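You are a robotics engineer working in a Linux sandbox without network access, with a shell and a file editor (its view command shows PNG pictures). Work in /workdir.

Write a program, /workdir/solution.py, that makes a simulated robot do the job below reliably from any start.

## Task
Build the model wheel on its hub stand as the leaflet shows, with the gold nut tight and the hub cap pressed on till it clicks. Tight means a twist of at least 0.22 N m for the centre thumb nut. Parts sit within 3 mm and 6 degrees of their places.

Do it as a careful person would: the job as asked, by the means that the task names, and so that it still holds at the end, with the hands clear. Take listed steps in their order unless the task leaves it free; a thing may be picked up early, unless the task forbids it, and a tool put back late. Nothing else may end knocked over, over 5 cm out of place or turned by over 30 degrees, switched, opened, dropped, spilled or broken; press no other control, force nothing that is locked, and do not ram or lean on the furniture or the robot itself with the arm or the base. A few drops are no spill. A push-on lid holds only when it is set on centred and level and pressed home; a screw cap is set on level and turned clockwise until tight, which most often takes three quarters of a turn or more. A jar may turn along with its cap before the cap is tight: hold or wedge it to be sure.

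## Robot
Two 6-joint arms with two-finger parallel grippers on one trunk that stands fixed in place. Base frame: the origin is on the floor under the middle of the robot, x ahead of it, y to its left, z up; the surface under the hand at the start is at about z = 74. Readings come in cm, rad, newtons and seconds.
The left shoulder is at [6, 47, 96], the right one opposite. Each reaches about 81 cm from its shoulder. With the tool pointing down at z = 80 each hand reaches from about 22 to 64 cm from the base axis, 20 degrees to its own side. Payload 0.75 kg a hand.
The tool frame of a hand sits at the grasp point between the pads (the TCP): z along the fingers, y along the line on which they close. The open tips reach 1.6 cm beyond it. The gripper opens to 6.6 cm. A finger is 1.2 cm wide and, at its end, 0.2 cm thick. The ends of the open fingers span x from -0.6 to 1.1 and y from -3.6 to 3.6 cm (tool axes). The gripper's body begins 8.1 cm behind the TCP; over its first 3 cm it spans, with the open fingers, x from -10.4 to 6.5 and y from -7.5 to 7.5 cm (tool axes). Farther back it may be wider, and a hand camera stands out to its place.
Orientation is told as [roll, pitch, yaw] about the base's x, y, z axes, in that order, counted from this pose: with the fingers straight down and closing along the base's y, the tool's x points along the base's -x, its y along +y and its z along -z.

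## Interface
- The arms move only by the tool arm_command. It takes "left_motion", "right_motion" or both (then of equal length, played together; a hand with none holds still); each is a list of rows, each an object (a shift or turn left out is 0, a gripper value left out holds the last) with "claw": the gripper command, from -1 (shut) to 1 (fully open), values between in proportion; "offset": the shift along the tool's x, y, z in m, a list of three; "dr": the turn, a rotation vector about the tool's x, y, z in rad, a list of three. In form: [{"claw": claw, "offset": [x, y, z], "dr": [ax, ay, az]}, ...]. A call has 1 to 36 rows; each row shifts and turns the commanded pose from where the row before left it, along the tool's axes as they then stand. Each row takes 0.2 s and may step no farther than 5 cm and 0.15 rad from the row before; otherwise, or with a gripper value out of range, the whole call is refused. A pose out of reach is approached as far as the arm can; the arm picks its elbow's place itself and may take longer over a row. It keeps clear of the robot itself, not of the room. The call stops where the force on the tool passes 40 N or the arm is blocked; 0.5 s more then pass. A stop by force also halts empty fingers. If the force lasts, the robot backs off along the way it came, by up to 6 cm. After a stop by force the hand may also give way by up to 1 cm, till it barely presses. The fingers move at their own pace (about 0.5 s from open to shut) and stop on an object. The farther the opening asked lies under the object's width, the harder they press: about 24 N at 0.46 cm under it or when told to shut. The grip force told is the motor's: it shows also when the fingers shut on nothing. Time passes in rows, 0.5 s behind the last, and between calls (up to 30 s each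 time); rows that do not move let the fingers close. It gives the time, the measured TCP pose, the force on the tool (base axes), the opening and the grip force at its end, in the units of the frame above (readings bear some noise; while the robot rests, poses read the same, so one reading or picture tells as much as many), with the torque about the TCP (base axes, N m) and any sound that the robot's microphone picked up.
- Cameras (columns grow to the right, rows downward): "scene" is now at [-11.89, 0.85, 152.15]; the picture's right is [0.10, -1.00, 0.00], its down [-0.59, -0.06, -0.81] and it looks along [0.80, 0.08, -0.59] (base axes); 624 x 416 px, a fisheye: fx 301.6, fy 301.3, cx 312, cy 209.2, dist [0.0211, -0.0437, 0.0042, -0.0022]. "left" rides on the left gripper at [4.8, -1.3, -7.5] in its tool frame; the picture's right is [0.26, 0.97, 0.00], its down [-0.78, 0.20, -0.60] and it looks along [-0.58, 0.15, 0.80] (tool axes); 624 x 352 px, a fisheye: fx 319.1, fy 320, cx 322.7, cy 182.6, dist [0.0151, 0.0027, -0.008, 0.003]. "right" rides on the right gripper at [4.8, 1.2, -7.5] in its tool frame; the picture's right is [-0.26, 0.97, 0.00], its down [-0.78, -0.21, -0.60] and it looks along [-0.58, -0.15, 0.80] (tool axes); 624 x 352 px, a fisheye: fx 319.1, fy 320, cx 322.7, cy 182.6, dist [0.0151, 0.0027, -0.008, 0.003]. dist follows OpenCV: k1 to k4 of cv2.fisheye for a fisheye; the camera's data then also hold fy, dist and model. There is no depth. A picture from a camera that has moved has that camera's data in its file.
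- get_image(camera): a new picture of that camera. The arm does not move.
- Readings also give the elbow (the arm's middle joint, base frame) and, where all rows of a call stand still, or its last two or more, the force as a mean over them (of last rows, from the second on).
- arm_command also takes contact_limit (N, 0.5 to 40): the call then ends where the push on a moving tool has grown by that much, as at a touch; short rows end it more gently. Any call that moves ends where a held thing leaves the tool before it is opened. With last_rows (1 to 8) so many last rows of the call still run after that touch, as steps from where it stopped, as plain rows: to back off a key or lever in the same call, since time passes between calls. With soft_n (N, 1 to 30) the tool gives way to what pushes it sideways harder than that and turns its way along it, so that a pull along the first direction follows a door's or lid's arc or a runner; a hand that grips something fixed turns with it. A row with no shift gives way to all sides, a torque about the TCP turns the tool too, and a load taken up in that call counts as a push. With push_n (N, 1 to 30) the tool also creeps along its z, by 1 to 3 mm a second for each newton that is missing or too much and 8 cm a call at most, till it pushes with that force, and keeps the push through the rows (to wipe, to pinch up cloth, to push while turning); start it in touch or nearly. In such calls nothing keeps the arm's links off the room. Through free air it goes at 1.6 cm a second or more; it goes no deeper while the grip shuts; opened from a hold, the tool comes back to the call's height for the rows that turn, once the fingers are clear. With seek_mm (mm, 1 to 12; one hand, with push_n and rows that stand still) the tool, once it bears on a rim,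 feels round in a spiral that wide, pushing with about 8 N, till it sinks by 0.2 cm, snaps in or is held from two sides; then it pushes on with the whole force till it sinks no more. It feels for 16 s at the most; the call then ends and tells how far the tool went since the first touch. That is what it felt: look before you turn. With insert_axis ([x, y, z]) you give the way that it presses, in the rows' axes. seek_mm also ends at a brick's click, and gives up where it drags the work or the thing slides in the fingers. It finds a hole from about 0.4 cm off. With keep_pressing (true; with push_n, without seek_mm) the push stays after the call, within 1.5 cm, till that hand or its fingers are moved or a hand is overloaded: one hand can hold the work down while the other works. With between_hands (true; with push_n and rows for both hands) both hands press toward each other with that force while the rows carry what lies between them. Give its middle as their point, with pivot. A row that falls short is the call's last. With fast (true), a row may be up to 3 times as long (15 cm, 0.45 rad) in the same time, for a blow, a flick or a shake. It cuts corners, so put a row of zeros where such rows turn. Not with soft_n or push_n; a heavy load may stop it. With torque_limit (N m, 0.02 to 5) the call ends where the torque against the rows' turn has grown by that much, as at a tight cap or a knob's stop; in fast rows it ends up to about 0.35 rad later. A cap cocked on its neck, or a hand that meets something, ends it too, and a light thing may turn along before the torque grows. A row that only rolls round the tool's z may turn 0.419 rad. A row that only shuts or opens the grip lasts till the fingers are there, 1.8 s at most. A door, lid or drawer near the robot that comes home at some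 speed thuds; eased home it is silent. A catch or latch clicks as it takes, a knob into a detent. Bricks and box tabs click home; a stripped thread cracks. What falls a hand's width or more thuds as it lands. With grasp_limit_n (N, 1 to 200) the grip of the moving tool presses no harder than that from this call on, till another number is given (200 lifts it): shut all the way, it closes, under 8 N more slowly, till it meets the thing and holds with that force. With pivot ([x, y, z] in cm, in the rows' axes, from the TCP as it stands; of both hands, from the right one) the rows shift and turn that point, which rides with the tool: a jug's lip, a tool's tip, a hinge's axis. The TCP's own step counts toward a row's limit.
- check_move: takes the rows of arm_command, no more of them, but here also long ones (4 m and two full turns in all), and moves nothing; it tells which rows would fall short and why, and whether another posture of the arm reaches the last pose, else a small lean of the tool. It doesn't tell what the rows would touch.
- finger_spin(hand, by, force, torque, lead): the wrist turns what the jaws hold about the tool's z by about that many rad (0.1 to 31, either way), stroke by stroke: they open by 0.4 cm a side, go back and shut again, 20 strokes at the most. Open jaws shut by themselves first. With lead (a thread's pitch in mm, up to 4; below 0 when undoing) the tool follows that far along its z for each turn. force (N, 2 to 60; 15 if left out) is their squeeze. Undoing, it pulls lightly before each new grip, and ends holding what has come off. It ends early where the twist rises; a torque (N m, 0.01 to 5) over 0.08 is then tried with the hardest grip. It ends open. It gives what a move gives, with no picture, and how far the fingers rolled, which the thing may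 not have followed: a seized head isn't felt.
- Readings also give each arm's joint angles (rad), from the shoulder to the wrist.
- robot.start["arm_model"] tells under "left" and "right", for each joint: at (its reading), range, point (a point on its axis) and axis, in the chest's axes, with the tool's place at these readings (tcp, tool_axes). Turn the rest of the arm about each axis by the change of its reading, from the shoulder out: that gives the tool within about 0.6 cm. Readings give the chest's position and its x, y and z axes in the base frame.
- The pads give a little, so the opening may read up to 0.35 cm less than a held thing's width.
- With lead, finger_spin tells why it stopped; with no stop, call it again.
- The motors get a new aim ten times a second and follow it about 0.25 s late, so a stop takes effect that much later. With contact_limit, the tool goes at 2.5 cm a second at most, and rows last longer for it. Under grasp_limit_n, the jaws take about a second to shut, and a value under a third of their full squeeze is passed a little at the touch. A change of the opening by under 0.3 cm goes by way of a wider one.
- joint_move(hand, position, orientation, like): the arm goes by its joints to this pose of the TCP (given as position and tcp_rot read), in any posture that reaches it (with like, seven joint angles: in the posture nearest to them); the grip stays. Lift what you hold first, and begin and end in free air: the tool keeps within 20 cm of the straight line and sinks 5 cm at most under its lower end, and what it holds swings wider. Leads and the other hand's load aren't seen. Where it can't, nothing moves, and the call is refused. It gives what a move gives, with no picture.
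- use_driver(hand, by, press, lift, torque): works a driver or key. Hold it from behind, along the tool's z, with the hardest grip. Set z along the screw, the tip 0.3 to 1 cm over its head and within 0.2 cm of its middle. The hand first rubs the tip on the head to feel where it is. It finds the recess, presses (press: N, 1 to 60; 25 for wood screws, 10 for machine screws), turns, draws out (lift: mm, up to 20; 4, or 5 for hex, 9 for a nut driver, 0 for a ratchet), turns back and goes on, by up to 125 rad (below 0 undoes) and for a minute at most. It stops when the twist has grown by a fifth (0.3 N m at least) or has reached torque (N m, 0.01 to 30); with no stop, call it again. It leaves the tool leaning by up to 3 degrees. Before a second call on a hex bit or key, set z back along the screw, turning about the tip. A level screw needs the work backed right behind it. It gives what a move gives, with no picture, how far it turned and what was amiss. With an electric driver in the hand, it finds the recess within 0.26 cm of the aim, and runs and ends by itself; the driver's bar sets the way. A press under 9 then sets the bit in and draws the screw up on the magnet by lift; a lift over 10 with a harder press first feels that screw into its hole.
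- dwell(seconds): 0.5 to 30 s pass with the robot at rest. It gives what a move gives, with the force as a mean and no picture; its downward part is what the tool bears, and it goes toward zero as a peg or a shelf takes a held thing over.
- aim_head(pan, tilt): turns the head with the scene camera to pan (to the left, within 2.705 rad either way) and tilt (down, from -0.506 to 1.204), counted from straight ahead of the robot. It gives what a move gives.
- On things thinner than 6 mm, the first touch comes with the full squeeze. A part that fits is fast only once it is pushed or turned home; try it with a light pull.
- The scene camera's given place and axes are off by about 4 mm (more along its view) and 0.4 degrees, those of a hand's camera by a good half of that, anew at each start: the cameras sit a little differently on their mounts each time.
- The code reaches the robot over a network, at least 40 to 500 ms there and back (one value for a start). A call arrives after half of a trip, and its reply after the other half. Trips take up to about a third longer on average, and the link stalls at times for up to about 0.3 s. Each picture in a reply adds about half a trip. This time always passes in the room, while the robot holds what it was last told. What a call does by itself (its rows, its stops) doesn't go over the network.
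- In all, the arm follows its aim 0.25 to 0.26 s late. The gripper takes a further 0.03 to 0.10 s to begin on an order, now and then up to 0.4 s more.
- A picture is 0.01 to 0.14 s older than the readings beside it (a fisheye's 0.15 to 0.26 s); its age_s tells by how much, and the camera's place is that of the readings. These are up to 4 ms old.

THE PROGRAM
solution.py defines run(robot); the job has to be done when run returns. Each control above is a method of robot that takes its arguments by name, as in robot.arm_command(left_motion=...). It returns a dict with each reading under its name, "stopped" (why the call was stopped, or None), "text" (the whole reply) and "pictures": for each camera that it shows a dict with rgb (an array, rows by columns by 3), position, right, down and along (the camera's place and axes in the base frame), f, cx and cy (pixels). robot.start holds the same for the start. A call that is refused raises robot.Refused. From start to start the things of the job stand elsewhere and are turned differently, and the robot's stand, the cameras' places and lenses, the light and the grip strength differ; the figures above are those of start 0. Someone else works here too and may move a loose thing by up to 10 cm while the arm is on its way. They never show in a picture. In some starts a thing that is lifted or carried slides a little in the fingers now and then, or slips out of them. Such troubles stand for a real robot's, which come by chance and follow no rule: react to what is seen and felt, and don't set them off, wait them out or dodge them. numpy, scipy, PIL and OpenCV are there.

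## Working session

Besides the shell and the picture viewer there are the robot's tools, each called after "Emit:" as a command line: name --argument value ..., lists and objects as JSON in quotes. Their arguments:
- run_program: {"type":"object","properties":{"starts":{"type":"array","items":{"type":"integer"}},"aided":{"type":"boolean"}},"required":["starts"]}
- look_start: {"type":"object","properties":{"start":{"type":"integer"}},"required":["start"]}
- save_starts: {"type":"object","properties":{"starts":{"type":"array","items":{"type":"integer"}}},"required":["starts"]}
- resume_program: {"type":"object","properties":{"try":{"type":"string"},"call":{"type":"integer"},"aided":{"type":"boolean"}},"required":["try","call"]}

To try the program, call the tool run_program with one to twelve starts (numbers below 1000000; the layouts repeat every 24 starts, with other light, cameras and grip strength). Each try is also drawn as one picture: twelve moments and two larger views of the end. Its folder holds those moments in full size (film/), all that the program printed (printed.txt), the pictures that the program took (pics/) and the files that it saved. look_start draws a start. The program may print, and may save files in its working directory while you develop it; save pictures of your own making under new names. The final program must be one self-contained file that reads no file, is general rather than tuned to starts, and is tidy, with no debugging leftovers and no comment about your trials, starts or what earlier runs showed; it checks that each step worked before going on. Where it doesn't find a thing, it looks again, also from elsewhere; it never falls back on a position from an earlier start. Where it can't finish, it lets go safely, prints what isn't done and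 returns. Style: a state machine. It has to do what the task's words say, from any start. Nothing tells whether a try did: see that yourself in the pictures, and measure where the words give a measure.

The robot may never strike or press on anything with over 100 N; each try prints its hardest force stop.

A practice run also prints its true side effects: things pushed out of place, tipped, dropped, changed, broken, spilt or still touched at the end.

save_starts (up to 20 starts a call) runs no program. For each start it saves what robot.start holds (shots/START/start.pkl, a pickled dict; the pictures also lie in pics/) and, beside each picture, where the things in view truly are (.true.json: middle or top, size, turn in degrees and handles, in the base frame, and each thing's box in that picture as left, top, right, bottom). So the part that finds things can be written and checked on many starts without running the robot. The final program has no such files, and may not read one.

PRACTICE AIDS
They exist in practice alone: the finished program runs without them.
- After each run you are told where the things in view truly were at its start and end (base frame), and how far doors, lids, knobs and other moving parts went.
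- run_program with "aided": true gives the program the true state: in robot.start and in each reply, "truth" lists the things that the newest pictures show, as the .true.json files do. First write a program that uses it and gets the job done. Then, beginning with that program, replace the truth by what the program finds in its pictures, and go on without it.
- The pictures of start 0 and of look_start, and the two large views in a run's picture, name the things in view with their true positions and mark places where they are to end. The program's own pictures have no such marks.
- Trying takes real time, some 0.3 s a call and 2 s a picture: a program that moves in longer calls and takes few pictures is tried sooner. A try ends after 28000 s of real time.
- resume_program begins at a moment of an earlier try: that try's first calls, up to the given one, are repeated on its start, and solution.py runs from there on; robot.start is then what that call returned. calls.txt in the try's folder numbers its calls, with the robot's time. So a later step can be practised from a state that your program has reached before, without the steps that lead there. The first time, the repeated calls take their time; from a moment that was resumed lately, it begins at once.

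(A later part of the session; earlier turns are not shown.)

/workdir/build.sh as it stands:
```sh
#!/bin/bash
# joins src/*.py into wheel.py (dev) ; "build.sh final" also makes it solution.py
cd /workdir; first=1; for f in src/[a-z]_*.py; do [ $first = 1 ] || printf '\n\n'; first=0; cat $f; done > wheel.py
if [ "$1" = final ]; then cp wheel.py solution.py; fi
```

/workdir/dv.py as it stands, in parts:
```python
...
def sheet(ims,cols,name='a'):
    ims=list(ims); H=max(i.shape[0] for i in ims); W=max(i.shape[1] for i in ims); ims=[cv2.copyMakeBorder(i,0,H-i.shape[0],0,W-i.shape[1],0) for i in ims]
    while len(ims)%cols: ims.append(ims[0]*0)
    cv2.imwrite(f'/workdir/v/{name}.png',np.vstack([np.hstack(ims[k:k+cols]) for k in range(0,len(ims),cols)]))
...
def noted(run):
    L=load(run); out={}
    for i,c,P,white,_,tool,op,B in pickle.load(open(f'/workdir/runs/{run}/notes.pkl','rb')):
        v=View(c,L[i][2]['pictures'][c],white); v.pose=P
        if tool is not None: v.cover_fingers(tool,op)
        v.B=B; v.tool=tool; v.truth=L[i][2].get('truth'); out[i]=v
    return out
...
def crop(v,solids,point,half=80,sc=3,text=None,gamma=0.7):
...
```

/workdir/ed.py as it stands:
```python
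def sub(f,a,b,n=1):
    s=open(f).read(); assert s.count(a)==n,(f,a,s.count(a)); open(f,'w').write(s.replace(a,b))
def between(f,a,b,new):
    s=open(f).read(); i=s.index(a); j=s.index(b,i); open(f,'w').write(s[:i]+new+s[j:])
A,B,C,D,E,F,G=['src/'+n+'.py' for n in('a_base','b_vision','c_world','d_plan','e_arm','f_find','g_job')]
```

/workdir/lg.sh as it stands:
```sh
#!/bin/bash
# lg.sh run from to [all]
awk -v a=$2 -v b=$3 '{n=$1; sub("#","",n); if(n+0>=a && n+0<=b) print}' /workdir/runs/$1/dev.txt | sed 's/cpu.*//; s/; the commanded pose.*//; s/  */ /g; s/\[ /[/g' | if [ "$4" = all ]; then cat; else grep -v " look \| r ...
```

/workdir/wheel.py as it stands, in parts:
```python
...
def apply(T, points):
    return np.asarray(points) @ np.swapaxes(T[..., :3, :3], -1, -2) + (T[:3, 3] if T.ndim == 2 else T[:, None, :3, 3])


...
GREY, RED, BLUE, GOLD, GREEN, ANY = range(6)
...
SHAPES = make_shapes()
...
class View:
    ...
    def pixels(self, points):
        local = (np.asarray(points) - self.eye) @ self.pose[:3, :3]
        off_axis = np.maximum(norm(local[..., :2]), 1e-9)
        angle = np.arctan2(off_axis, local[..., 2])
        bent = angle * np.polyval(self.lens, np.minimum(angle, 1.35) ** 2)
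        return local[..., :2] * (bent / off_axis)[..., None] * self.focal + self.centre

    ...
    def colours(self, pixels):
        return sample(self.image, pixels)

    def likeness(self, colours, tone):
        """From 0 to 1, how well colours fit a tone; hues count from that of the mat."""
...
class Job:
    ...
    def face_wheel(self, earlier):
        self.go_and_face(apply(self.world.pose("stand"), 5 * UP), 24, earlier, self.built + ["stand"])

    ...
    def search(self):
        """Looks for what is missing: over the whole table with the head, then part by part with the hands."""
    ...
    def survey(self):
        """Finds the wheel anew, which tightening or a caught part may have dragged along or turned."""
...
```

```bash
cd /workdir && cat dry.py && cat solution.py | head -3 && cat devcfg.py
```

```text
# dry run without pictures or physics: exercises states and planner on true layouts
from dev import *
import dev, json, glob
wheel.friction=lambda q:(np.zeros(6),np.full(6,1e-6))
class R:
    Refused=ValueError
    def __init__(s,start): s.start=start; s.T={h:pose(Rotation.from_euler('xyz',s.start[h+'_tcp_rot']).as_matrix(),s.start[h+'_position'])@FINGERS_DOWN for h in HANDS}; s.w={h:6.6 for h in HANDS}; s.t=0; s.tq=0
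    def rep(s,**k):
        r=dict(stopped=None,text='',time_s=s.t)
        for h in HANDS: r.update({h+'_position':s.T[h][:3,3],h+'_tcp_rot':Rotation.from_matrix((s.T[h]@FINGERS_DOWN)[:3,:3]).as_euler('xyz'),h+'_width':s.w[h],h+'_wrist_torque':[0,0,s.tq],h+'_force':[0,0,0]})
        return r|k
    def arm_command(s,**k):
        j=Dry.me
        if k.get('torque_limit') and j.height<=0.05: s.tq=.45; return s.rep(stopped='torque')
        for h in HANDS:
            for r in k.get(h+'_motion',[]):
                assert norm(np.array(r.get('dr',[0,0,0])))<=.15 and norm(np.array(r.get('offset',[0,0,0])))<=.05
                s.T[h]=s.T[h]@twisted(np.r_[r.get('dr',[0,0,0]),100*np.array(r.get('offset',[0,0,0]))]); s.t+=.2
                if 'claw' in r: s.w[h]=3.3*(r['claw']+1) or (3.41 if j.name=='nut' else j.plan.width or .1)-.1
        s.t+=.8
        return s.rep(heard='snap' if 'push_n' in k else '')
    def dwell(s,seconds): return s.rep()
class V: 
    def __init__(s,e): s.eye=e
class Dry(Dev):
    def search(s):
        w=s.world; Dry.me=s
        if w.bodies: return s.finish
        for a in s.arms.values(): s.park(a)
        for n,(k,T,tilt) in sorted(s.TP.items(),key=lambda x:x[0]!='mat'): w.put(n,k,T,np.zeros(6),None if k=='mat' else 'mat').sure=k=='mat'
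        w.leaflet=w.pose('mat')@shift(15.5+8); return s.choose
    def look(s,*a):
        for b in s.world.bodies.values(): b.seen=.9
        return V((s.arm.tool@s.world.mount(s.arm.hand))[:3,3])
    def fit(s):
        n=super().fit(); s.arm.line(s.over_seat(s.seat.rest if s.body.kind!='cap' else 0)); return n
World.track=lambda *a:None; World.merit=lambda *a:.9
wheel.recognise=lambda w,v,n:Sighting(.9,w.bodies[n].kind,w.pose(n),True)
dev.Dev=Dry
dev.CAP=3000
os.makedirs('/tmp/d',exist_ok=True); os.chdir('/tmp/d')
for k in map(int,sys.argv[1:]):
    tr=merged(*[j if isinstance(j,list) else j.get('things',j) for f in sorted(glob.glob(f'/workdir/shots/{k}/pics/*.true.json')) for j in [json.load(open(f))]])
    Dry.TP=truth_poses(tr)
    for n,(kind,T,tilt) in Dry.TP.items():
        if tilt: T[2,3]=MAT_Z
    os.makedirs(f'/tmp/d/{k}',exist_ok=True); os.chdir(f'/tmp/d/{k}'); r=R(pickle.load(open(f'/workdir/shots/{k}/start.pkl','rb'))); t=time.process_time(); print(k,end=' '); run(r)
    txt=open('dev.txt').read(); print('   t %.0f cpu %.0f'%(r.t,time.process_time()-t),'set-downs',txt.count('set_down'),[l for l in txt.split('\n') if '!!' in l][:-1][:4])
    if 'Traceback' in txt: print(txt[-900:])
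import sys; sys.path.insert(0,'/workdir')
from dev import run
```

```bash
cd /workdir && python - <<'E'
from ed import *
sub('dry.py','''    def fit(s):
        n=super()''','''    def survey(s): s.shaken=False; s.face_wheel([]); return s.choose
    def fit(s):
        n=super()''')
E
(time python dry.py 3 9) 2>&1 | tail -9; ./build.sh; cp wheel.py wheel025.py; echo "CAP=1700" > devcfg.py
```

```text
3 The wheel is built; the nut was tightened with 0.45 N m and the cap clicked.
   t 692 cpu 12 set-downs 1 []
9 The wheel is built; the nut was tightened with 0.45 N m and the cap clicked.
   t 749 cpu 19 set-downs 1 []

real	0m31.420s
user	0m31.176s
sys	0m0.160s
```

Emit:
run_program --starts '[216,217,218,219,220,221,222,223,224,225,226,227]' --aided true

```text
start 216: the program ran to its end; ended at 1143 s after 513 calls; force stops 0; side effects: none; picture: runs/025_start216/film.png
truly, at the start (base frame, cm): brake disc middle [52.7, 24.5, 76.0], turned -10.0 degrees; brake caliper middle [38.6, -11.4, 76.4], turned 120.0 degrees; wheel rim middle [54.9, -18.8, 77.0], turned 119.0 degrees; model tyre middle [35.1, 34.2, 76.9], turned 173.0 degrees; spacer collar middle [59.3, 6.0, 75.5], turned 145.0 degrees; spoke insert middle [50.1, -39.3, 76.2], turned -93.0 degrees; spoke insert middle [29.6, -43.0, 75.7], turned 1.0 degrees; spoke insert middle [27.2, -24.3, 75.9], turned -142.0 degrees; spoke insert middle [34.8, -42.7, 75.7], turned 16.0 degrees; spoke insert middle [39.2, -33.8, 76.2], turned -154.0 degrees; centre thumb nut middle [63.6, 18.3, 74.6], turned -162.0 degrees; hub cap middle [31.2, 15.0, 76.0], turned 19.0 degrees; hub stand middle [41.5, 0.5, 79.4], turned -90.0 degrees; wheel board middle [43.5, 0.5, 74.6], turned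 -90.0 degrees
truly, at the end (base frame, cm): brake disc middle [41.7, 0.4, 78.2], turned -40.0 degrees; wheel rim middle [41.6, 0.4, 78.8], turned 126.0 degrees; model tyre middle [41.6, 0.4, 79.1], turned 144.0 degrees; spacer collar middle [41.6, 0.4, 80.8], turned -2.0 degrees; spoke insert middle [36.8, 2.0, 80.4], turned 162.0 degrees; spoke insert middle [46.5, 2.0, 80.4], turned 18.0 degrees; spoke insert middle [38.7, -3.7, 80.4], turned -126.0 degrees; spoke insert middle [41.7, 5.5, 80.4], turned 90.0 degrees; spoke insert middle [44.7, -3.7, 80.4], turned -54.0 degrees; centre thumb nut middle [41.6, 0.5, 81.9], turned 148.0 degrees; hub cap middle [41.6, 0.5, 83.5], turned 19.0 degrees
The wheel is built; the nut was tightened with 0.45 N m and the cap clicked.

start 217: the program ran to its end; ended at 911 s after 457 calls; force stops 0; side effects: none; picture: runs/025_start217/film.png
truly, at the start (base frame, cm): brake disc middle [56.5, 19.7, 76.0], turned 3.0 degrees; brake caliper middle [54.9, 7.8, 76.4], turned -85.0 degrees; wheel rim middle [50.0, -20.0, 77.0], turned -90.0 degrees; model tyre middle [35.4, 35.7, 76.9], turned -93.0 degrees; spacer collar middle [52.5, 29.0, 75.6], turned 95.0 degrees; spoke insert middle [35.6, 14.1, 76.2], turned -8.0 degrees; spoke insert middle [31.4, -25.3, 76.2], turned 82.0 degrees; spoke insert middle [31.3, -43.5, 75.0], turned 67.0 degrees; spoke insert middle [26.7, -17.8, 75.6], turned 178.0 degrees; spoke insert middle [50.6, -35.3, 76.2], turned 47.0 degrees; centre thumb nut middle [29.3, 15.5, 75.8], turned -71.0 degrees; hub cap middle [61.5, 11.6, 74.8], turned -131.0 degrees; hub stand middle [41.5, 0.5, 79.4], turned -90.0 degrees; wheel board middle [43.5, 0.5, 74.6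], turned -90.0 degrees
truly, at the end (base frame, cm): brake disc middle [41.7, 0.2, 78.2], turned -28.0 degrees; wheel rim middle [41.7, 0.2, 78.8], turned -91.0 degrees; model tyre middle [41.7, 0.2, 79.1], turned -109.0 degrees; spacer collar middle [41.7, 0.2, 80.8], turned 65.0 degrees; spoke insert middle [36.8, 1.8, 80.4], turned 162.0 degrees; spoke insert middle [44.7, -4.0, 80.4], turned -55.0 degrees; spoke insert middle [46.6, 1.7, 80.4], turned 17.0 degrees; spoke insert middle [41.8, 5.3, 80.4], turned 90.0 degrees; spoke insert middle [38.6, -3.9, 80.4], turned -126.0 degrees; centre thumb nut middle [41.6, 0.2, 81.9], turned 179.0 degrees; hub cap middle [41.6, 0.2, 83.5], turned -157.0 degrees
The wheel is built; the nut was tightened with 0.56 N m and the cap clicked.

start 218: the program ran to its end; ended at 885 s after 466 calls; force stops 0; side effects: none; picture: runs/025_start218/film.png
truly, at the start (base frame, cm): brake disc middle [56.4, 28.5, 76.0], turned 92.0 degrees; brake caliper middle [29.5, 14.7, 76.4], turned -22.0 degrees; wheel rim middle [50.0, -20.0, 77.0], turned -90.0 degrees; model tyre middle [39.0, 31.0, 76.9], turned -90.0 degrees; spacer collar middle [63.4, 5.1, 74.4], turned 100.0 degrees; spoke insert middle [54.2, -7.0, 76.2], turned -175.0 degrees; spoke insert middle [30.1, -0.4, 76.2], turned -173.0 degrees; spoke insert middle [50.1, -33.4, 76.2], turned 26.0 degrees; spoke insert middle [29.5, -20.9, 76.2], turned 96.0 degrees; spoke insert middle [39.8, -36.2, 76.2], turned -17.0 degrees; centre thumb nut middle [63.0, -8.7, 74.6], turned -68.0 degrees; hub cap middle [52.3, 8.1, 76.0], turned -108.0 degrees; hub stand middle [41.5, 0.5, 79.4], turned -90.0 degrees; wheel board middle [43.5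, 0.5, 74.6], turned -90.0 degrees
truly, at the end (base frame, cm): brake disc middle [41.7, 0.4, 78.2], turned 62.0 degrees; wheel rim middle [41.7, 0.4, 78.8], turned -91.0 degrees; model tyre middle [41.7, 0.3, 79.1], turned -109.0 degrees; spacer collar middle [41.7, 0.3, 80.8], turned 158.0 degrees; spoke insert middle [36.9, 2.1, 80.4], turned 162.0 degrees; spoke insert middle [38.7, -3.7, 80.4], turned -126.0 degrees; spoke insert middle [41.8, 5.5, 80.4], turned 89.0 degrees; spoke insert middle [44.7, -3.8, 80.4], turned -55.0 degrees; spoke insert middle [46.6, 2.0, 80.4], turned 18.0 degrees; centre thumb nut middle [41.7, 0.4, 81.9], turned -23.0 degrees; hub cap middle [41.7, 0.4, 83.5], turned -53.0 degrees
The wheel is built; the nut was tightened with 0.50 N m and the cap clicked.

start 219: the program ran to its end; ended at 1076 s after 508 calls; force stops 0; side effects: none; picture: runs/025_start219/film.png
truly, at the start (base frame, cm): brake disc middle [50.4, 4.1, 76.0], turned 94.0 degrees; brake caliper middle [33.2, -10.4, 76.4], turned 41.0 degrees; wheel rim middle [62.0, -27.6, 77.0], turned -90.0 degrees; model tyre middle [45.5, 30.6, 76.9], turned 177.0 degrees; spacer collar middle [58.2, 14.0, 75.6], turned 98.0 degrees; spoke insert middle [60.7, -7.8, 76.2], turned 130.0 degrees; spoke insert middle [30.5, -24.3, 75.0], turned 179.0 degrees; spoke insert middle [30.8, -35.4, 75.0], turned -7.0 degrees; spoke insert middle [42.4, -26.6, 76.2], turned -83.0 degrees; spoke insert middle [46.4, -39.1, 76.2], turned 75.0 degrees; centre thumb nut middle [62.0, 5.3, 75.8], turned -25.0 degrees; hub cap middle [52.8, -49.6, 76.0], turned 91.0 degrees; hub stand middle [46.5, -9.5, 79.4], turned -90.0 degrees; wheel board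 middle [48.5, -9.5, 74.6], turned -90.0 degrees
truly, at the end (base frame, cm): brake disc middle [46.7, -9.5, 78.2], turned 137.0 degrees; brake caliper middle [42.7, -12.3, 77.6], turned -145.0 degrees; wheel rim middle [46.8, -9.5, 78.8], turned -18.0 degrees; model tyre middle [46.8, -9.5, 79.1], turned -95.0 degrees; spacer collar middle [46.8, -9.5, 80.8], turned -67.0 degrees; spoke insert middle [41.9, -7.9, 80.4], turned 162.0 degrees; spoke insert middle [51.6, -7.9, 80.4], turned 18.0 degrees; spoke insert middle [46.8, -4.4, 80.4], turned 90.0 degrees; spoke insert middle [43.8, -13.6, 80.4], turned -126.0 degrees; spoke insert middle [49.9, -13.6, 80.4], turned -54.0 degrees; centre thumb nut middle [46.7, -9.5, 81.9], turned -47.0 degrees; hub cap middle [46.7, -9.5, 83.5], turned 164.0 degrees
The wheel is built; the nut was tightened with 0.50 N m and the cap clicked.

start 220: the program ran to its end; ended at 927 s after 491 calls; force stops 0; side effects: none; picture: runs/025_start220/film.png
truly, at the start (base frame, cm): brake disc middle [61.8, 19.0, 76.0], turned 123.0 degrees; brake caliper middle [37.9, 10.9, 76.4], turned 69.0 degrees; wheel rim middle [55.0, -25.0, 77.0], turned -90.0 degrees; model tyre middle [43.3, 30.0, 76.9], turned 81.0 degrees; spacer collar middle [63.4, 8.6, 75.6], turned -41.0 degrees; spoke insert middle [30.5, -17.1, 75.0], turned -21.0 degrees; spoke insert middle [34.4, -25.8, 76.2], turned 105.0 degrees; spoke insert middle [32.3, -34.4, 76.0], turned -32.0 degrees; spoke insert middle [37.5, -44.7, 76.2], turned 86.0 degrees; spoke insert middle [41.6, -17.6, 76.2], turned 74.0 degrees; centre thumb nut middle [53.3, 7.4, 75.8], turned 155.0 degrees; hub cap middle [63.1, -7.7, 76.0], turned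 -139.0 degrees; hub stand middle [46.5, -4.5, 79.4], turned -90.0 degrees; wheel board middle [48.5, -4.5, 74.6], turned -90.0 degrees
truly, at the end (base frame, cm): brake disc middle [47.1, -4.1, 78.2], turned 107.0 degrees; brake caliper middle [43.1, -7.0, 77.6], turned -144.0 degrees; wheel rim middle [47.1, -4.1, 78.8], turned -93.0 degrees; model tyre middle [47.1, -4.1, 79.1], turned 121.0 degrees; spacer collar middle [47.2, -4.1, 80.8], turned -64.0 degrees; spoke insert middle [44.0, -8.0, 80.4], turned -128.0 degrees; spoke insert middle [50.0, -8.3, 80.4], turned -57.0 degrees; spoke insert middle [52.1, -2.6, 80.4], turned 16.0 degrees; spoke insert middle [47.4, 1.0, 80.4], turned 87.0 degrees; spoke insert middle [42.4, -2.3, 80.4], turned 159.0 degrees; centre thumb nut middle [47.1, -4.1, 81.9], turned 160.0 degrees; hub cap middle [47.1, -4.1, 83.5], turned 173.0 degrees
The wheel is built; the nut was tightened with 0.55 N m and the cap clicked.

start 221: the program ran to its end; ended at 1105 s after 519 calls; force stops 0; side effects: none; picture: runs/025_start221/film.png
truly, at the start (base frame, cm): brake disc middle [54.7, 21.0, 76.0], turned -6.0 degrees; brake caliper middle [31.2, 11.9, 76.4], turned 97.0 degrees; wheel rim middle [51.4, -19.3, 77.0], turned 75.0 degrees; model tyre middle [36.1, 39.5, 76.9], turned -12.0 degrees; spacer collar middle [54.0, 0.9, 75.6], turned 85.0 degrees; spoke insert middle [33.7, -12.1, 76.2], turned 37.0 degrees; spoke insert middle [32.7, -41.7, 75.7], turned 105.0 degrees; spoke insert middle [37.2, -22.4, 76.2], turned -146.0 degrees; spoke insert middle [26.1, -30.4, 75.0], turned 11.0 degrees; spoke insert middle [51.5, -39.3, 76.2], turned -103.0 degrees; centre thumb nut middle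 [64.2, 7.2, 74.6], turned -45.0 degrees; hub cap middle [39.2, -31.6, 76.0], turned -49.0 degrees; hub stand middle [41.5, 0.5, 79.4], turned -90.0 degrees; wheel board middle [43.5, 0.5, 74.6], turned -90.0 degrees
truly, at the end (base frame, cm): brake disc middle [41.7, 0.3, 78.2], turned -36.0 degrees; brake caliper middle [37.7, -2.6, 77.6], turned -145.0 degrees; wheel rim middle [41.7, 0.3, 78.8], turned 124.0 degrees; model tyre middle [41.7, 0.2, 79.1], turned -71.0 degrees; spacer collar middle [41.7, 0.2, 80.8], turned 115.0 degrees; spoke insert middle [44.5, -3.9, 80.4], turned -56.0 degrees; spoke insert middle [46.6, 1.8, 80.4], turned 16.0 degrees; spoke insert middle [38.6, -3.7, 80.4], turned -128.0 degrees; spoke insert middle [41.8, 5.4, 80.4], turned 89.0 degrees; spoke insert middle [36.9, 2.1, 80.4], turned 160.0 degrees; centre thumb nut middle [41.7, 0.3, 81.9], turned -68.0 degrees; hub cap middle [41.7, 0.3, 83.5], turned -80.0 degrees
The wheel is built; the nut was tightened with 0.59 N m and the cap clicked.

start 222: the program ran to its end; ended at 1051 s after 650 calls; force stops 0; side effects: none; picture: runs/025_start222/film.png
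truly, at the start (base frame, cm): brake disc middle [68.9, 18.0, 76.0], turned 28.0 degrees; brake caliper middle [39.4, -2.5, 76.4], turned -1.0 degrees; wheel rim middle [57.8, -25.4, 77.0], turned 2.0 degrees; model tyre middle [45.8, 31.7, 76.9], turned -157.0 degrees; spacer collar middle [35.6, 14.1, 74.4], turned -45.0 degrees; spoke insert middle [42.3, -21.2, 76.2], turned -100.0 degrees; spoke insert middle [34.8, -19.7, 75.0], turned -173.0 degrees; spoke insert middle [37.5, -9.6, 76.1], turned 95.0 degrees; spoke insert middle [47.0, -44.8, 75.0], turned 149.0 degrees; spoke insert middle [57.2, -42.6, 75.7], turned 37.0 degrees; centre thumb nut middle [70.9, -18.5, 74.6], turned 90.0 degrees; hub cap middle [38.4, -26.6, 76.0], turned 176.0 degrees; hub stand middle [51.5, 0.5, 79.4], turned -90.0 degrees; wheel board middle [53.5, 0.5, 74.6], turned -90.0 degrees
truly, at the end (base frame, cm): brake disc middle [51.4, 1.0, 78.2], turned 44.0 degrees; wheel rim middle [51.4, 1.0, 78.8], turned 42.0 degrees; model tyre middle [51.4, 1.0, 79.1], turned -140.0 degrees; spacer collar middle [51.3, 1.0, 80.8], turned -117.0 degrees; spoke insert middle [47.6, -2.3, 80.4], turned -138.0 degrees; spoke insert middle [52.4, 6.0, 80.4], turned 78.0 degrees; spoke insert middle [46.9, 3.6, 80.4], turned 150.0 degrees; spoke insert middle [56.5, 1.6, 80.4], turned 6.0 degrees; spoke insert middle [53.6, -3.6, 80.4], turned -66.0 degrees; centre thumb nut middle [51.3, 1.1, 81.9], turned 46.0 degrees; hub cap middle [51.3, 1.1, 83.5], turned -80.0 degrees
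The wheel is built; the nut was tightened with 0.37 N m and the cap clicked.

start 223: the program ran to its end; ended at 1253 s after 603 calls; force stops 0; side effects: none; picture: runs/025_start223/film.png
truly, at the start (base frame, cm): brake disc middle [61.6, 19.5, 76.0], turned 79.0 degrees; brake caliper middle [52.3, 11.1, 76.4], turned 114.0 degrees; wheel rim middle [54.3, -17.1, 77.0], turned -177.0 degrees; model tyre middle [40.1, 31.5, 76.9], turned -14.0 degrees; spacer collar middle [58.4, 29.0, 75.6], turned -48.0 degrees; spoke insert middle [59.3, -3.7, 76.2], turned -77.0 degrees; spoke insert middle [39.4, -28.4, 76.2], turned 77.0 degrees; spoke insert middle [30.9, -13.7, 75.0], turned 159.0 degrees; spoke insert middle [31.8, -38.9, 75.6], turned 176.0 degrees; spoke insert middle [61.3, -30.1, 76.2], turned -79.0 degrees; centre thumb nut middle [30.2, 6.2, 74.6], turned 20.0 degrees; hub cap middle [35.8, -3.6, 76.0], turned -38.0 degrees; hub stand middle [46.5, 0.5, 79.4], turned -90.0 degrees; wheel board middle [48.5, 0.5, 74.6], turned -90.0 degrees
truly, at the end (base frame, cm): brake disc middle [46.7, 0.5, 78.2], turned 49.0 degrees; wheel rim middle [46.7, 0.5, 78.8], turned -163.0 degrees; model tyre middle [46.6, 0.5, 79.1], turned 0.0 degrees; spacer collar middle [46.7, 0.4, 80.8], turned -93.0 degrees; spoke insert middle [51.5, 1.9, 80.4], turned 17.0 degrees; spoke insert middle [43.6, -3.5, 80.4], turned -127.0 degrees; spoke insert middle [49.6, -3.8, 80.4], turned -55.0 degrees; spoke insert middle [46.8, 5.6, 80.4], turned 89.0 degrees; spoke insert middle [41.8, 2.2, 80.4], turned 161.0 degrees; centre thumb nut middle [46.7, 0.5, 81.9], turned -36.0 degrees; hub cap middle [46.7, 0.5, 83.5], turned -111.0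 degrees
The wheel is built; the nut was tightened with 0.50 N m and the cap clicked.

start 224: the program ran to its end; ended at 822 s after 481 calls; force stops 0; side effects: none; picture: runs/025_start224/film.png
truly, at the start (base frame, cm): brake disc middle [52.0, 19.0, 76.0], turned -90.0 degrees; brake caliper middle [54.3, -7.2, 76.4], turned -131.0 degrees; wheel rim middle [53.5, -19.5, 77.0], turned -166.0 degrees; model tyre middle [39.0, 31.0, 76.9], turned -90.0 degrees; spacer collar middle [37.8, -14.2, 75.6], turned -137.0 degrees; spoke insert middle [55.3, -35.0, 76.2], turned -129.0 degrees; spoke insert middle [40.0, -24.2, 76.2], turned -30.0 degrees; spoke insert middle [32.6, -32.4, 76.2], turned -157.0 degrees; spoke insert middle [35.7, -43.4, 75.0], turned -77.0 degrees; spoke insert middle [42.3, -36.1, 76.2], turned 62.0 degrees; centre thumb nut middle [31.0, -16.1, 75.8], turned 81.0 degrees; hub cap middle [51.3, 26.8, 76.0], turned -149.0 degrees; hub stand middle [41.5, 0.5, 79.4], turned -90.0 degrees; wheel board middle [43.5, 0.5, 74.6], turned -90.0 degrees
truly, at the end (base frame, cm): brake disc middle [41.5, 0.6, 78.2], turned -106.0 degrees; wheel rim middle [41.6, 0.7, 78.8], turned -162.0 degrees; model tyre middle [41.5, 0.7, 79.1], turned -109.0 degrees; spacer collar middle [41.5, 0.7, 80.8], turned -127.0 degrees; spoke insert middle [36.7, 2.3, 80.4], turned 163.0 degrees; spoke insert middle [44.6, -3.5, 80.4], turned -55.0 degrees; spoke insert middle [46.4, 2.3, 80.4], turned 17.0 degrees; spoke insert middle [41.6, 5.8, 80.4], turned 90.0 degrees; spoke insert middle [38.5, -3.5, 80.4], turned -127.0 degrees; centre thumb nut middle [41.5, 0.7, 81.9], turned 27.0 degrees; hub cap middle [41.5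, 0.7, 83.5], turned -170.0 degrees
The wheel is built; the nut was tightened with 0.45 N m and the cap clicked.

start 225: the program ran to its end; ended at 984 s after 559 calls; force stops 0; side effects: none; picture: runs/025_start225/film.png
truly, at the start (base frame, cm): brake disc middle [64.8, 11.7, 75.8], turned -88.0 degrees; brake caliper middle [61.6, -10.1, 76.4], turned -58.0 degrees; wheel rim middle [61.8, -26.1, 77.0], turned -2.0 degrees; model tyre middle [48.7, 34.6, 76.9], turned 146.0 degrees; spacer collar middle [33.1, 8.3, 75.6], turned -108.0 degrees; spoke insert middle [44.0, -18.6, 76.2], turned -64.0 degrees; spoke insert middle [40.9, -42.5, 76.2], turned -179.0 degrees; spoke insert middle [32.0, -32.5, 76.0], turned -114.0 degrees; spoke insert middle [29.8, -21.2, 75.0], turned -169.0 degrees; spoke insert middle [55.0, -44.5, 76.2], turned 12.0 degrees; centre thumb nut middle [31.3, -5.2, 75.2], turned -19.0 degrees; hub cap middle [28.9, 0.9, 74.8], turned -173.0 degrees; hub stand middle [46.5, -4.5, 79.4], turned -90.0 degrees; wheel board middle [48.5, -4.5, 74.6], turned -90.0 degrees
truly, at the end (base frame, cm): brake disc middle [46.8, -4.7, 78.2], turned -149.0 degrees; wheel rim middle [46.7, -4.7, 78.8], turned 56.0 degrees; model tyre middle [46.7, -4.7, 79.1], turned 43.0 degrees; spacer collar middle [46.7, -4.7, 80.8], turned -120.0 degrees; spoke insert middle [43.9, -8.9, 80.4], turned -124.0 degrees; spoke insert middle [41.9, -3.3, 80.4], turned 165.0 degrees; spoke insert middle [46.6, 0.3, 80.4], turned 92.0 degrees; spoke insert middle [51.6, -2.9, 80.4], turned 20.0 degrees; spoke insert middle [49.9, -8.8, 80.4], turned -52.0 degrees; centre thumb nut middle [46.7, -4.7, 81.9], turned -137.0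 degrees; hub cap middle [46.7, -4.7, 83.5], turned -50.0 degrees
The wheel is built; the nut was tightened with 0.49 N m and the cap clicked.

start 226: the program ran to its end; ended at 941 s after 504 calls; force stops 0; side effects: none; picture: runs/025_start226/film.png
truly, at the start (base frame, cm): brake disc middle [50.5, 11.9, 76.0], turned -125.0 degrees; brake caliper middle [30.9, 14.6, 74.8], turned -7.0 degrees; wheel rim middle [61.4, -21.5, 77.0], turned -180.0 degrees; model tyre middle [48.4, 32.6, 76.9], turned 149.0 degrees; spacer collar middle [63.6, 9.0, 75.6], turned -27.0 degrees; spoke insert middle [30.0, -14.8, 75.0], turned -176.0 degrees; spoke insert middle [33.7, 0.7, 76.2], turned -34.0 degrees; spoke insert middle [60.3, -39.4, 76.2], turned 29.0 degrees; spoke insert middle [37.2, -49.9, 75.0], turned 29.0 degrees; spoke insert middle [42.7, -35.7, 76.2], turned -171.0 degrees; centre thumb nut middle [35.3, -23.5, 75.8], turned 28.0 degrees; hub cap middle [44.5, -18.3, 76.0], turned -62.0 degrees; hub stand middle [46.5, -4.5, 79.4], turned -90.0 degrees; wheel board middle [48.5, -4.5, 74.6], turned -90.0 degrees
truly, at the end (base frame, cm): brake disc middle [46.3, -4.7, 78.2], turned -96.0 degrees; brake caliper middle [42.4, -7.5, 77.6], turned -144.0 degrees; wheel rim middle [46.3, -4.6, 78.8], turned -162.0 degrees; model tyre middle [46.4, -4.5, 79.1], turned 176.0 degrees; spacer collar middle [46.3, -4.6, 80.8], turned -11.0 degrees; spoke insert middle [41.5, -2.9, 80.4], turned 162.0 degrees; spoke insert middle [43.3, -8.7, 80.4], turned -126.0 degrees; spoke insert middle [51.2, -3.0, 80.4], turned 18.0 degrees; spoke insert middle [46.4, 0.5, 80.4], turned 89.0 degrees; spoke insert middle [49.3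, -8.7, 80.4], turned -55.0 degrees; centre thumb nut middle [46.3, -4.6, 81.9], turned 16.0 degrees; hub cap middle [46.3, -4.6, 83.5], turned -61.0 degrees
The wheel is built; the nut was tightened with 0.47 N m and the cap clicked.

start 227: the program ran to its end; ended at 1030 s after 599 calls; force stops 0; side effects: none; picture: runs/025_start227/film.png
truly, at the start (base frame, cm): brake disc middle [60.0, 10.3, 76.0], turned 21.0 degrees; brake caliper middle [35.8, 13.5, 76.4], turned -122.0 degrees; wheel rim middle [49.2, -23.2, 77.0], turned 176.0 degrees; model tyre middle [45.4, 34.9, 76.9], turned 161.0 degrees; spacer collar middle [59.7, -7.6, 75.6], turned 42.0 degrees; spoke insert middle [36.1, -18.7, 76.2], turned 50.0 degrees; spoke insert middle [31.6, -26.6, 75.9], turned -71.0 degrees; spoke insert middle [34.1, -9.3, 76.2], turned 168.0 degrees; spoke insert middle [52.3, -48.4, 75.0], turned -90.0 degrees; spoke insert middle [62.5, -30.7, 76.2], turned -37.0 degrees; centre thumb nut middle [46.3, 20.0, 75.8], turned 81.0 degrees; hub cap middle [67.5, -21.3, 74.8], turned -92.0 degrees; hub stand middle [46.5, -4.5, 79.4], turned -90.0 degrees; wheel board middle [48.5, -4.5, 74.6], turned -90.0 degrees
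truly, at the end (base frame, cm): brake disc middle [46.5, -4.5, 78.2], turned 6.0 degrees; brake caliper middle [42.5, -7.3, 77.6], turned -143.0 degrees; wheel rim middle [46.5, -4.5, 78.8], turned -162.0 degrees; model tyre middle [46.5, -4.4, 79.1], turned 55.0 degrees; spacer collar middle [46.5, -4.5, 80.8], turned 70.0 degrees; spoke insert middle [41.7, -2.9, 80.4], turned 162.0 degrees; spoke insert middle [46.5, 0.7, 80.4], turned 90.0 degrees; spoke insert middle [43.5, -8.6, 80.4], turned -126.0 degrees; spoke insert middle [51.4, -2.8, 80.4], turned 18.0 degrees; spoke insert middle [49.5, -8.6, 80.4], turned -54.0 degrees; centre thumb nut middle [46.5, -4.4, 81.9], turned 104.0 degrees; hub cap middle [46.5, -4.4, 83.5], turned -87.0 degrees
The wheel is built; the nut was tightened with 0.48 N m and the cap clicked.
```

```bash
cd /workdir && ./build.sh final; for r in runs/025_*; do grep '!!' $r/dev.txt | grep -v "wheel is built" | sed "s|^|${r#runs/025_} |" | cut -c1-140; done; python - <<'E'
import glob,re
for f in sorted(glob.glob('runs/025*/dev.txt')):
    seq=[];out=[]
    for l in open(f):
        m=re.search(r'twist (\S+) turn (\S+) w (\S+)',l)
        if m: seq.append(tuple(map(float,m.groups())))
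        elif ' tighten ' in l and seq:
            out.append(' '.join('%d'%(100*s[0]) for s in seq)+' [%.0f]'%(57.3*(seq[0][1]-seq[-1][1]))); seq=[]
    print(f[5:-8],' | '.join(out))
from collections import defaultdict,Counter
S=defaultdict(Counter)
for f in sorted(glob.glob('runs/025*/dev.txt')):
    n=0;sw=[]
    for l in open(f):
        p=l.split()
        if len(p)<4 or p[0].startswith('#'): continue
        if p[2]=='look' and ' off ' in l: last=l.split(' off ')[1].split(' w ')[0]
        if p[2]=='fit': n+=1; kind=p[3]; sw.append(last)
        elif p[2] in('release','press','pick','recover') and n:
            ok=p[2] in('release','press'); S[kind][n if ok else 'x']+=1
            if n>2 or not ok: print(f[9:-8],p[0],kind,ok,re.sub(' +',' ',str(sw)).replace("'",''))
            n=0;sw=[]
for k in S: print(k,dict(S[k]))
E
```

```text
start219 163 318 !! carry: the spacer sits badly in the fingers
start219 226 451 !! take_nut: the nut doesn't go down its thread
start219 238 476 !! take_nut: the nut doesn't go down its thread
start219 501 1061 !! release: the right arm stopped: stopped in row 5 (right hand): the held thing left the tool; the commanded pose is now 
start222 84 140 !! carry: the right arm stopped: stopped in row 9 (right hand): the held thing left the tool; the commanded pose is now the 
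start222 571 928 !! carry: the insert sits badly in the fingers
start223 20 43 !! carry: the left arm stopped: stopped in row 10 (left hand): the held thing left the tool; the commanded pose is now the me
start223 119 240 !! pick: the rim doesn't lie as it did
start224 445 765 !! pick: the cap doesn't lie as it did
start224 449 770 !! inspect: no cap at the place where it was believed to be
start226 101 179 !! carry: the right arm stopped: stopped in row 10 (right hand): the held thing left the tool; the commanded pose is now th
start227 130 207 !! pick: the tyre doesn't lie as it did
start227 199 321 !! carry: the left arm stopped: stopped in row 9 (left hand): the held thing left the tool; the commanded pose is now the m
start227 492 860 !! pick: the insert doesn't lie as it did
start227 496 866 !! inspect: no insert at the place where it was believed to be
025_start216 33 45 [2]
025_start217 36 55 [2]
025_start218 34 49 [2]
025_start219 22 24 25 35 41 49 [14]
025_start220 20 26 29 38 41 55 [14]
025_start221 35 58 [2]
025_start222 0 10 12 12 24 30 37 25 34 35 35 32 28 [36]
025_start223 17 16 19 29 36 43 50 [17]
025_start224 20 24 30 30 42 45 [14]
025_start225 18 28 29 34 40 49 [14]
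025_start226 33 47 [2]
025_start227 34 47 [3]
start219 164 spacer False [[0.07 0.05 3.25] 1, [0.24 0.05 3.33] 0, [-0.23 -0.23 2.76] 28]
start220 132 rim True [[-0.1 0.03 0.94] 2, [-0.2 0.15 1.02] 2, [ 0.01 -0. 0.04] 1]
start221 113 rim True [[-0.07 0.22 1.57] 0, [-0.13 0.12 1.19] 4, [0.06 0.04 0.19] 2]
start222 156 tyre True [[ 0.24 -0.09 2.15] 2, [ 0.29 -0.11 2.07] 2, [ 0.21 -0.19 1.49] 2]
start222 643 cap True [[-0.26 0.18 0.98] 1, [-0.21 0.21 1. ] 1, [-0.04 0.01 0.22] 1]
start223 179 rim True [[-0.06 0.11 1.14] 4, [-0.08 0.09 1.14] 3, [-0. 0. 0.91] 2, [-0.13 0.12 1.19] 3, [-0.6 0.16 -0.37] 2]
start223 455 insert True [[0.16 0.02 0.87] 0, [0.21 0.02 0.87] 0, [-0.22 0.06 0.27] 3]
start225 523 insert True [[ 0.23 -0.09 0.66] 2, [ 0.06 -0.1 0.57] 2, [-0.15 0.02 -0.05] 1]
start226 422 insert True [[0.12 0.1 2.3 ] 1, [0.03 0.09 0.78] 1, [ 0.01 -0.03 0.07] 1]
start227 72 caliper True [[-0.04 0.08 1.09] 1, [-0.13 0.05 1.12] 1, [-0.09 -0.01 0.08] 1]
start227 434 insert True [[ 0.12 -0.03 0.83] 0, [ 0.04 -0.04 0.78] 1, [-0.15 0.01 0.24] 2]
disc {1: 11, 2: 1}
caliper {1: 9, 2: 2, 3: 1}
rim {1: 8, 3: 2, 5: 1, 2: 1}
tyre {1: 10, 2: 1, 3: 1}
spacer {1: 8, 2: 4, 'x': 1}
nut {1: 12}
insert {1: 53, 2: 3, 3: 4}
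cap {1: 9, 2: 2, 3: 1}
```

```bash
cd /workdir && ./lg.sh 025_start219 205 250 all | cut -c1-150; echo; ./lg.sh 025_start219 490 510 all | cut -c1-150; echo; ./lg.sh 025_start223 132 186 all | cut -c1-150
```

```text
206 406 look nut [61.92 4.81 75.85] seen 0.83 shown 140 tilt 0/0 err [-0.08 -0.49 0.05] dyaw -2
210 414 pick nut 6 w 3.30 
212 417 look nut [46.25 -10.07 85.4 ] seen 0.68 shown 124 tilt 0/0 err [-0.35 -0.37 -0. ] dyaw -1 off [0.09 -0.24 3.46] 0 w 3.30 wheel 0.59/594
212 417 carry nut 6 
214 420 look nut [46.65 -9.8 84.84] seen 0.65 shown 129 tilt 1/0 err [-0.35 -0.3 0.04] dyaw -0 off [-0.15 0.17 2.91] 0 w 3.30 wheel 0.59/590
 #219 the left tool went since the first touch: [-0.35, 0.41, -1.31]
 #219 stopped in row 3 (left hand): it sank and bears again, or is held from two sides
220 433 look nut [46.25 -9.74 83. ] seen 0.55 shown 128 tilt 0/0 err [-0.35 -0.34 0. ] dyaw -0 off [-0. -0.09 1.06] 1 w 3.30 wheel 0.54/659
220 433 fit nut 6 
223 441 release nut 6 
225 451 screw nut 6 right pitch 0 10.62..6.12 
226 451 look nut [46.4 -9.78 83. ] seen 0.16 shown 157 tilt 0/0 err [-0.2 -0.38 -0. ] dyaw -1 off [0. -0. 1.06] 0 w 4.69 wheel 0.51/989
226 451 !! take_nut: the nut doesn't go down its thread
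226 451 take_nut nut 6 w 4.69 h 1.06 turn 10.22 
227 454 recover nut 6 
230 456 look nut [46.41 -9.8 83. ] seen 0.23 shown 90 tilt 0/0 err [-0.19 -0.4 -0. ] dyaw -1 off [0. 0. 1.06] 0 w 6.60 wheel 0.57/1145
230 456 survey nut 6 
232 461 look nut [46.4 -9.78 83. ] seen 0.13 shown 116 tilt 0/0 err [-0.2 -0.38 -0. ] dyaw -1 off [0. 0. 1.06] 0 w 6.60 wheel 0.53/1218
232 461 rec nut 0.13 tilt 53
234 465 look nut [46.39 -9.78 82.94] seen 0.55 shown 111 tilt 0/0 err [-0.21 -0.38 -0.06] dyaw 1 off [0. -0. 1.] 0 w 6.60 wheel 0.65/1166
234 465 rec nut 0.38 flat
236 470 look nut [46.33 -9.79 82.97] seen 0.74 shown 109 tilt 0/0 err [-0.27 -0.39 -0.03] dyaw 0 off [0.03 -0.04 1.03] 0 w 6.60 wheel 0.67/1183
236 470 rec nut 0.68 flat
236 470 inspect nut 6 nut [46.06 -9.6 83.71] seen 0.41 shown 121 tilt 0/0 err [-0.54 -0.2 0.71] dyaw -4 
236 470 prepare nut 6 
237 476 screw nut 6 right pitch 0 10.03..5.83 
238 476 look nut [46.07 -9.6 83.71] seen 0.07 shown 163 tilt 0/0 err [-0.53 -0.2 0.71] dyaw -4 off [-0.15 -0.31 1.76] 0 w 4.69 wheel 0.49/946
238 476 !! take_nut: the nut doesn't go down its thread
238 476 take_nut nut 6 w 4.69 h 1.76 turn 9.62 
239 479 recover nut 6 
242 481 look nut [46.05 -9.6 83.71] seen 0.08 shown 97 tilt 0/0 err [-0.55 -0.2 0.71] dyaw -4 off [-0.15 -0.31 1.76] 0 w 6.60 wheel 0.60/1190
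242 481 survey nut 6 
244 485 look nut [46.05 -9.61 83.71] seen 0.10 shown 113 tilt 0/0 err [-0.55 -0.21 0.71] dyaw -4 off [-0.15 -0.31 1.76] 0 w 6.60 wheel 0.60/1116
244 485 rec nut 0.70 flat
244 485 inspect nut 6 nut [46.33 -9.71 82.9 ] seen 0.53 shown 110 tilt 0/0 err [-0.27 -0.31 -0.1 ] dyaw -3 
244 485 prepare nut 6 
245 488 screw nut 6 right pitch 0 9.43..5.83 
246 488 look nut [46.32 -9.72 82.89] seen 0.59 shown 157 tilt 0/0 err [-0.28 -0.32 -0.11] dyaw -1 off [-0.05 -0.03 0.94] 0 w 4.69 wheel 0.64/902
250 496 take_nut nut 6 w 3.30 h 0.94 turn 9.15 

492 1043 look cap [46.53 -9.74 84.53] seen 0.34 shown 70 tilt 0/1 err [-0.37 -0.34 0.13] off [-0.05 0.1 1.02] 0 w 2.38 wheel 0.66/1032
492 1043 fit cap 12 
495 1048 look cap [46.34 -9.8 85.07] seen 0.42 shown 73 tilt 1/1 err [-0.36 -0.3 0.07] off [0.02 -0.09 1.56] 1 w 2.38 wheel 0.67/1054
 #498 heard: snap
499 1056 look cap [46.32 -9.86 83.65] seen 0.40 shown 72 tilt 0/1 err [-0.38 -0.36 0.15] off [0.07 -0.11 0.14] 0 w 2.38 wheel 0.65/1085
499 1056 fit cap 12 
499 1056 press cap 12 
501 1061 !! release: the right arm stopped: stopped in row 5 (right hand): the held thing left the tool
 #501 stopped in row 5 (right hand): the held thing left the tool
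501 1061 release cap 12 
502 1064 recover cap 12 
505 1066 look cap [46.39 -9.87 83.63] seen 0.66 shown 65 tilt 0/0 err [-0.31 -0.37 0.13] off [0.02 -0.08 0.13] 0 w 6.60 wheel 0.68/1585
505 1066 survey cap 12 
505 1066 prepare cap 12 
505 1066 accept cap 12 cap [46.39 -9.87 83.63] seen 0.66 shown 65 tilt 0/0 err [-0.31 -0.37 0.13] | stand [46.48 -9.85 79.46] seen 0.00 shown 0 tilt 0
507 1072 look cap [46.39 -9.86 83.63] seen 0.67 shown 65 tilt 1/0 err [-0.31 -0.36 0.13] off [0.01 -0.08 0.13] 1 w 6.60 wheel 0.68/1570
507 1072 review cap 12 
508 1076 !! The wheel is built; the nut was tightened with 0.50 N m and the cap clicked.
508 1076 finish cap 12 

132 276 look rim [46.48 0.53 85.92] seen 0.60 shown 376 tilt 1/1 err [-0.12 0.23 0.02] dyaw 0 off [0.23 0.01 7.14] 1 w 0.71 wheel 0.59/199
132 276 carry rim 
134 280 look rim [46.57 0.98 81.46] seen 0.60 shown 372 tilt 0/1 err [-0.13 0.18 0.06] dyaw 0 off [-0.24 0.14 2.68] 0 w 0.71 wheel 0.58/184
140 291 look rim [46.49 0.89 79.92] seen 0.58 shown 350 tilt 3/3 err [-0.11 0.19 0.02] dyaw 1 off [-0.06 0.11 1.14] 4 w 0.71 wheel 0.49/195
140 291 fit rim 
143 296 look rim [46.6 0.96 81.08] seen 0.60 shown 358 tilt 2/2 err [-0.2 0.26 0.08] dyaw 0 off [-0.21 0.07 2.3 ] 2 w 0.71 wheel 0.57/155
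149 307 look rim [46.5 0.9 79.91] seen 0.41 shown 335 tilt 3/3 err [-0.2 0.2 0.01] dyaw 2 off [-0.08 0.09 1.14] 3 w 0.71 wheel 0.51/160
149 307 fit rim 
152 312 look rim [46.56 0.86 80.79] seen 0.56 shown 351 tilt 3/3 err [-0.14 0.16 0.09] dyaw 0 off [-0.12 0.04 2.01] 3 w 0.71 wheel 0.50/146
158 324 look rim [46.43 0.82 79.69] seen 0.56 shown 347 tilt 1/2 err [-0.17 0.22 -0.01] dyaw 1 off [-0. 0. 0.91] 2 w 0.71 wheel 0.52/177
158 324 fit rim 
161 329 look rim [46.56 1.19 81.16] seen 0.55 shown 355 tilt 1/2 err [-0.14 0.19 0.06] dyaw -0 off [-0.4 0.06 2.38] 1 w 0.71 wheel 0.59/161
167 339 look rim [46.54 0.96 79.97] seen 0.60 shown 329 tilt 2/2 err [-0.16 0.26 0.07] dyaw 0 off [-0.13 0.12 1.19] 3 w 0.71 wheel 0.45/161
167 339 fit rim 
170 345 look rim [46.69 1.09 81.18] seen 0.54 shown 348 tilt 2/2 err [-0.11 0.19 0.08] dyaw 0 off [-0.32 0.14 2.4 ] 2 w 0.71 wheel 0.60/160
 #175 the right tool went since the first touch: [0.14, 0.36, -0.66]
 #175 stopped in row 3 (right hand): it sank and bears again, or is held from two sides
176 359 look rim [46.65 1.38 78.41] seen 0.16 shown 341 tilt 2/12 err [0.15 0.78 -1.39] dyaw 4 off [-0.6 0.16 -0.37] 2 w 0.85 wheel 0.43/194
176 359 fit rim 
179 366 release rim 
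181 369 look rim [46.42 0.75 78.83] seen 0.81 shown 722 tilt 0/0 err [-0.08 0.25 0.03] dyaw 0 off [0.06 -0.05 0.04] 0 w 6.55 wheel 0.76/961
181 369 verify rim 
181 369 accept rim rim [46.42 0.75 78.83] seen 0.81 shown 722 tilt 0/0 err [-0.08 0.25 0.03] dyaw 0 | stand [46.47 0.81 79.41] seen 0.64 shown 87 tilt
181 369 make_way nut 6 
181 369 make_way cap 9 
184 379 look tyre [39.83 31.81 76.89] seen 0.65 shown 580 tilt 0/0 err [-0.27 0.31 -0.01]
184 379 rec tyre 0.70 flat
184 379 inspect tyre tyre [39.84 31.83 76.9 ] seen 0.67 shown 578 tilt 0/0 err [-0.26 0.33 -0. ] 
184 379 prepare tyre left cost 0.1 final 1 open 3.8 skew [0. 0.] tilt 0 pitch 0 
186 383 look tyre [39.65 31.76 77.04] seen 0.60 shown 204 tilt 1/0 err [-0.45 0.26 0.14]
```

```bash
cd /workdir && cat > s6.py <<'E'
from dv import *
V=noted('025_start219'); ims=[]
for i in (220,226,230,232,234,236,244,246):
    v=V[i]; T=[b[1] for b in v.B.values() if b[0]=='nut'][0]; p=apply(T,SHAPES['nut'].middle)
    ims.append(crop(v,[(SHAPES['nut'],T)],p,58,4,text='%d %s'%(i,v.camera),gamma=1))
    c=v.colours(v.pixels(apply(T,np.array([[1.2,0,1.4],[-1.2,0,1.4],[0,1.2,1.4]])))); print(i,v.white,c.round().tolist(),v.likeness(c,GOLD))
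sheet(ims,4)
E
python s6.py
```

```text
220 [111.78 124.86 115.25] [[151.0, 118.0, 66.0], [150.0, 115.0, 55.0], [145.0, 110.0, 53.0]] [0.09 0.81 0.71]
226 [102.12 113.42 103.33] [[218.0, 218.0, 200.0], [219.0, 203.0, 114.0], [218.0, 219.0, 218.0]] [0.  0.1 0. ]
230 [101.6  112.77 103.13] [[210.0, 204.0, 125.0], [211.0, 208.0, 134.0], [211.0, 196.0, 111.0]] [0.   0.   0.06]
232 [100.45 111.64 101.99] [[212.0, 212.0, 198.0], [212.0, 213.0, 210.0], [211.0, 212.0, 210.0]] [0. 0. 0.]
234 [103.95 115.71 105.34] [[163.0, 124.0, 44.0], [170.0, 129.0, 47.0], [170.0, 129.0, 47.0]] [1. 1. 1.]
236 [ 97.18 108.36  98.73] [[141.0, 103.0, 35.0], [151.0, 113.0, 42.0], [147.0, 109.0, 38.0]] [1. 1. 1.]
244 [ 99.36 110.81 100.89] [[141.0, 112.0, 58.0], [176.0, 134.0, 49.0], [82.0, 61.0, 20.0]] [0.34 1.   1.  ]
246 [100.45 112.07 101.89] [[155.0, 118.0, 43.0], [111.0, 81.0, 30.0], [200.0, 157.0, 62.0]] [1. 1. 1.]
```

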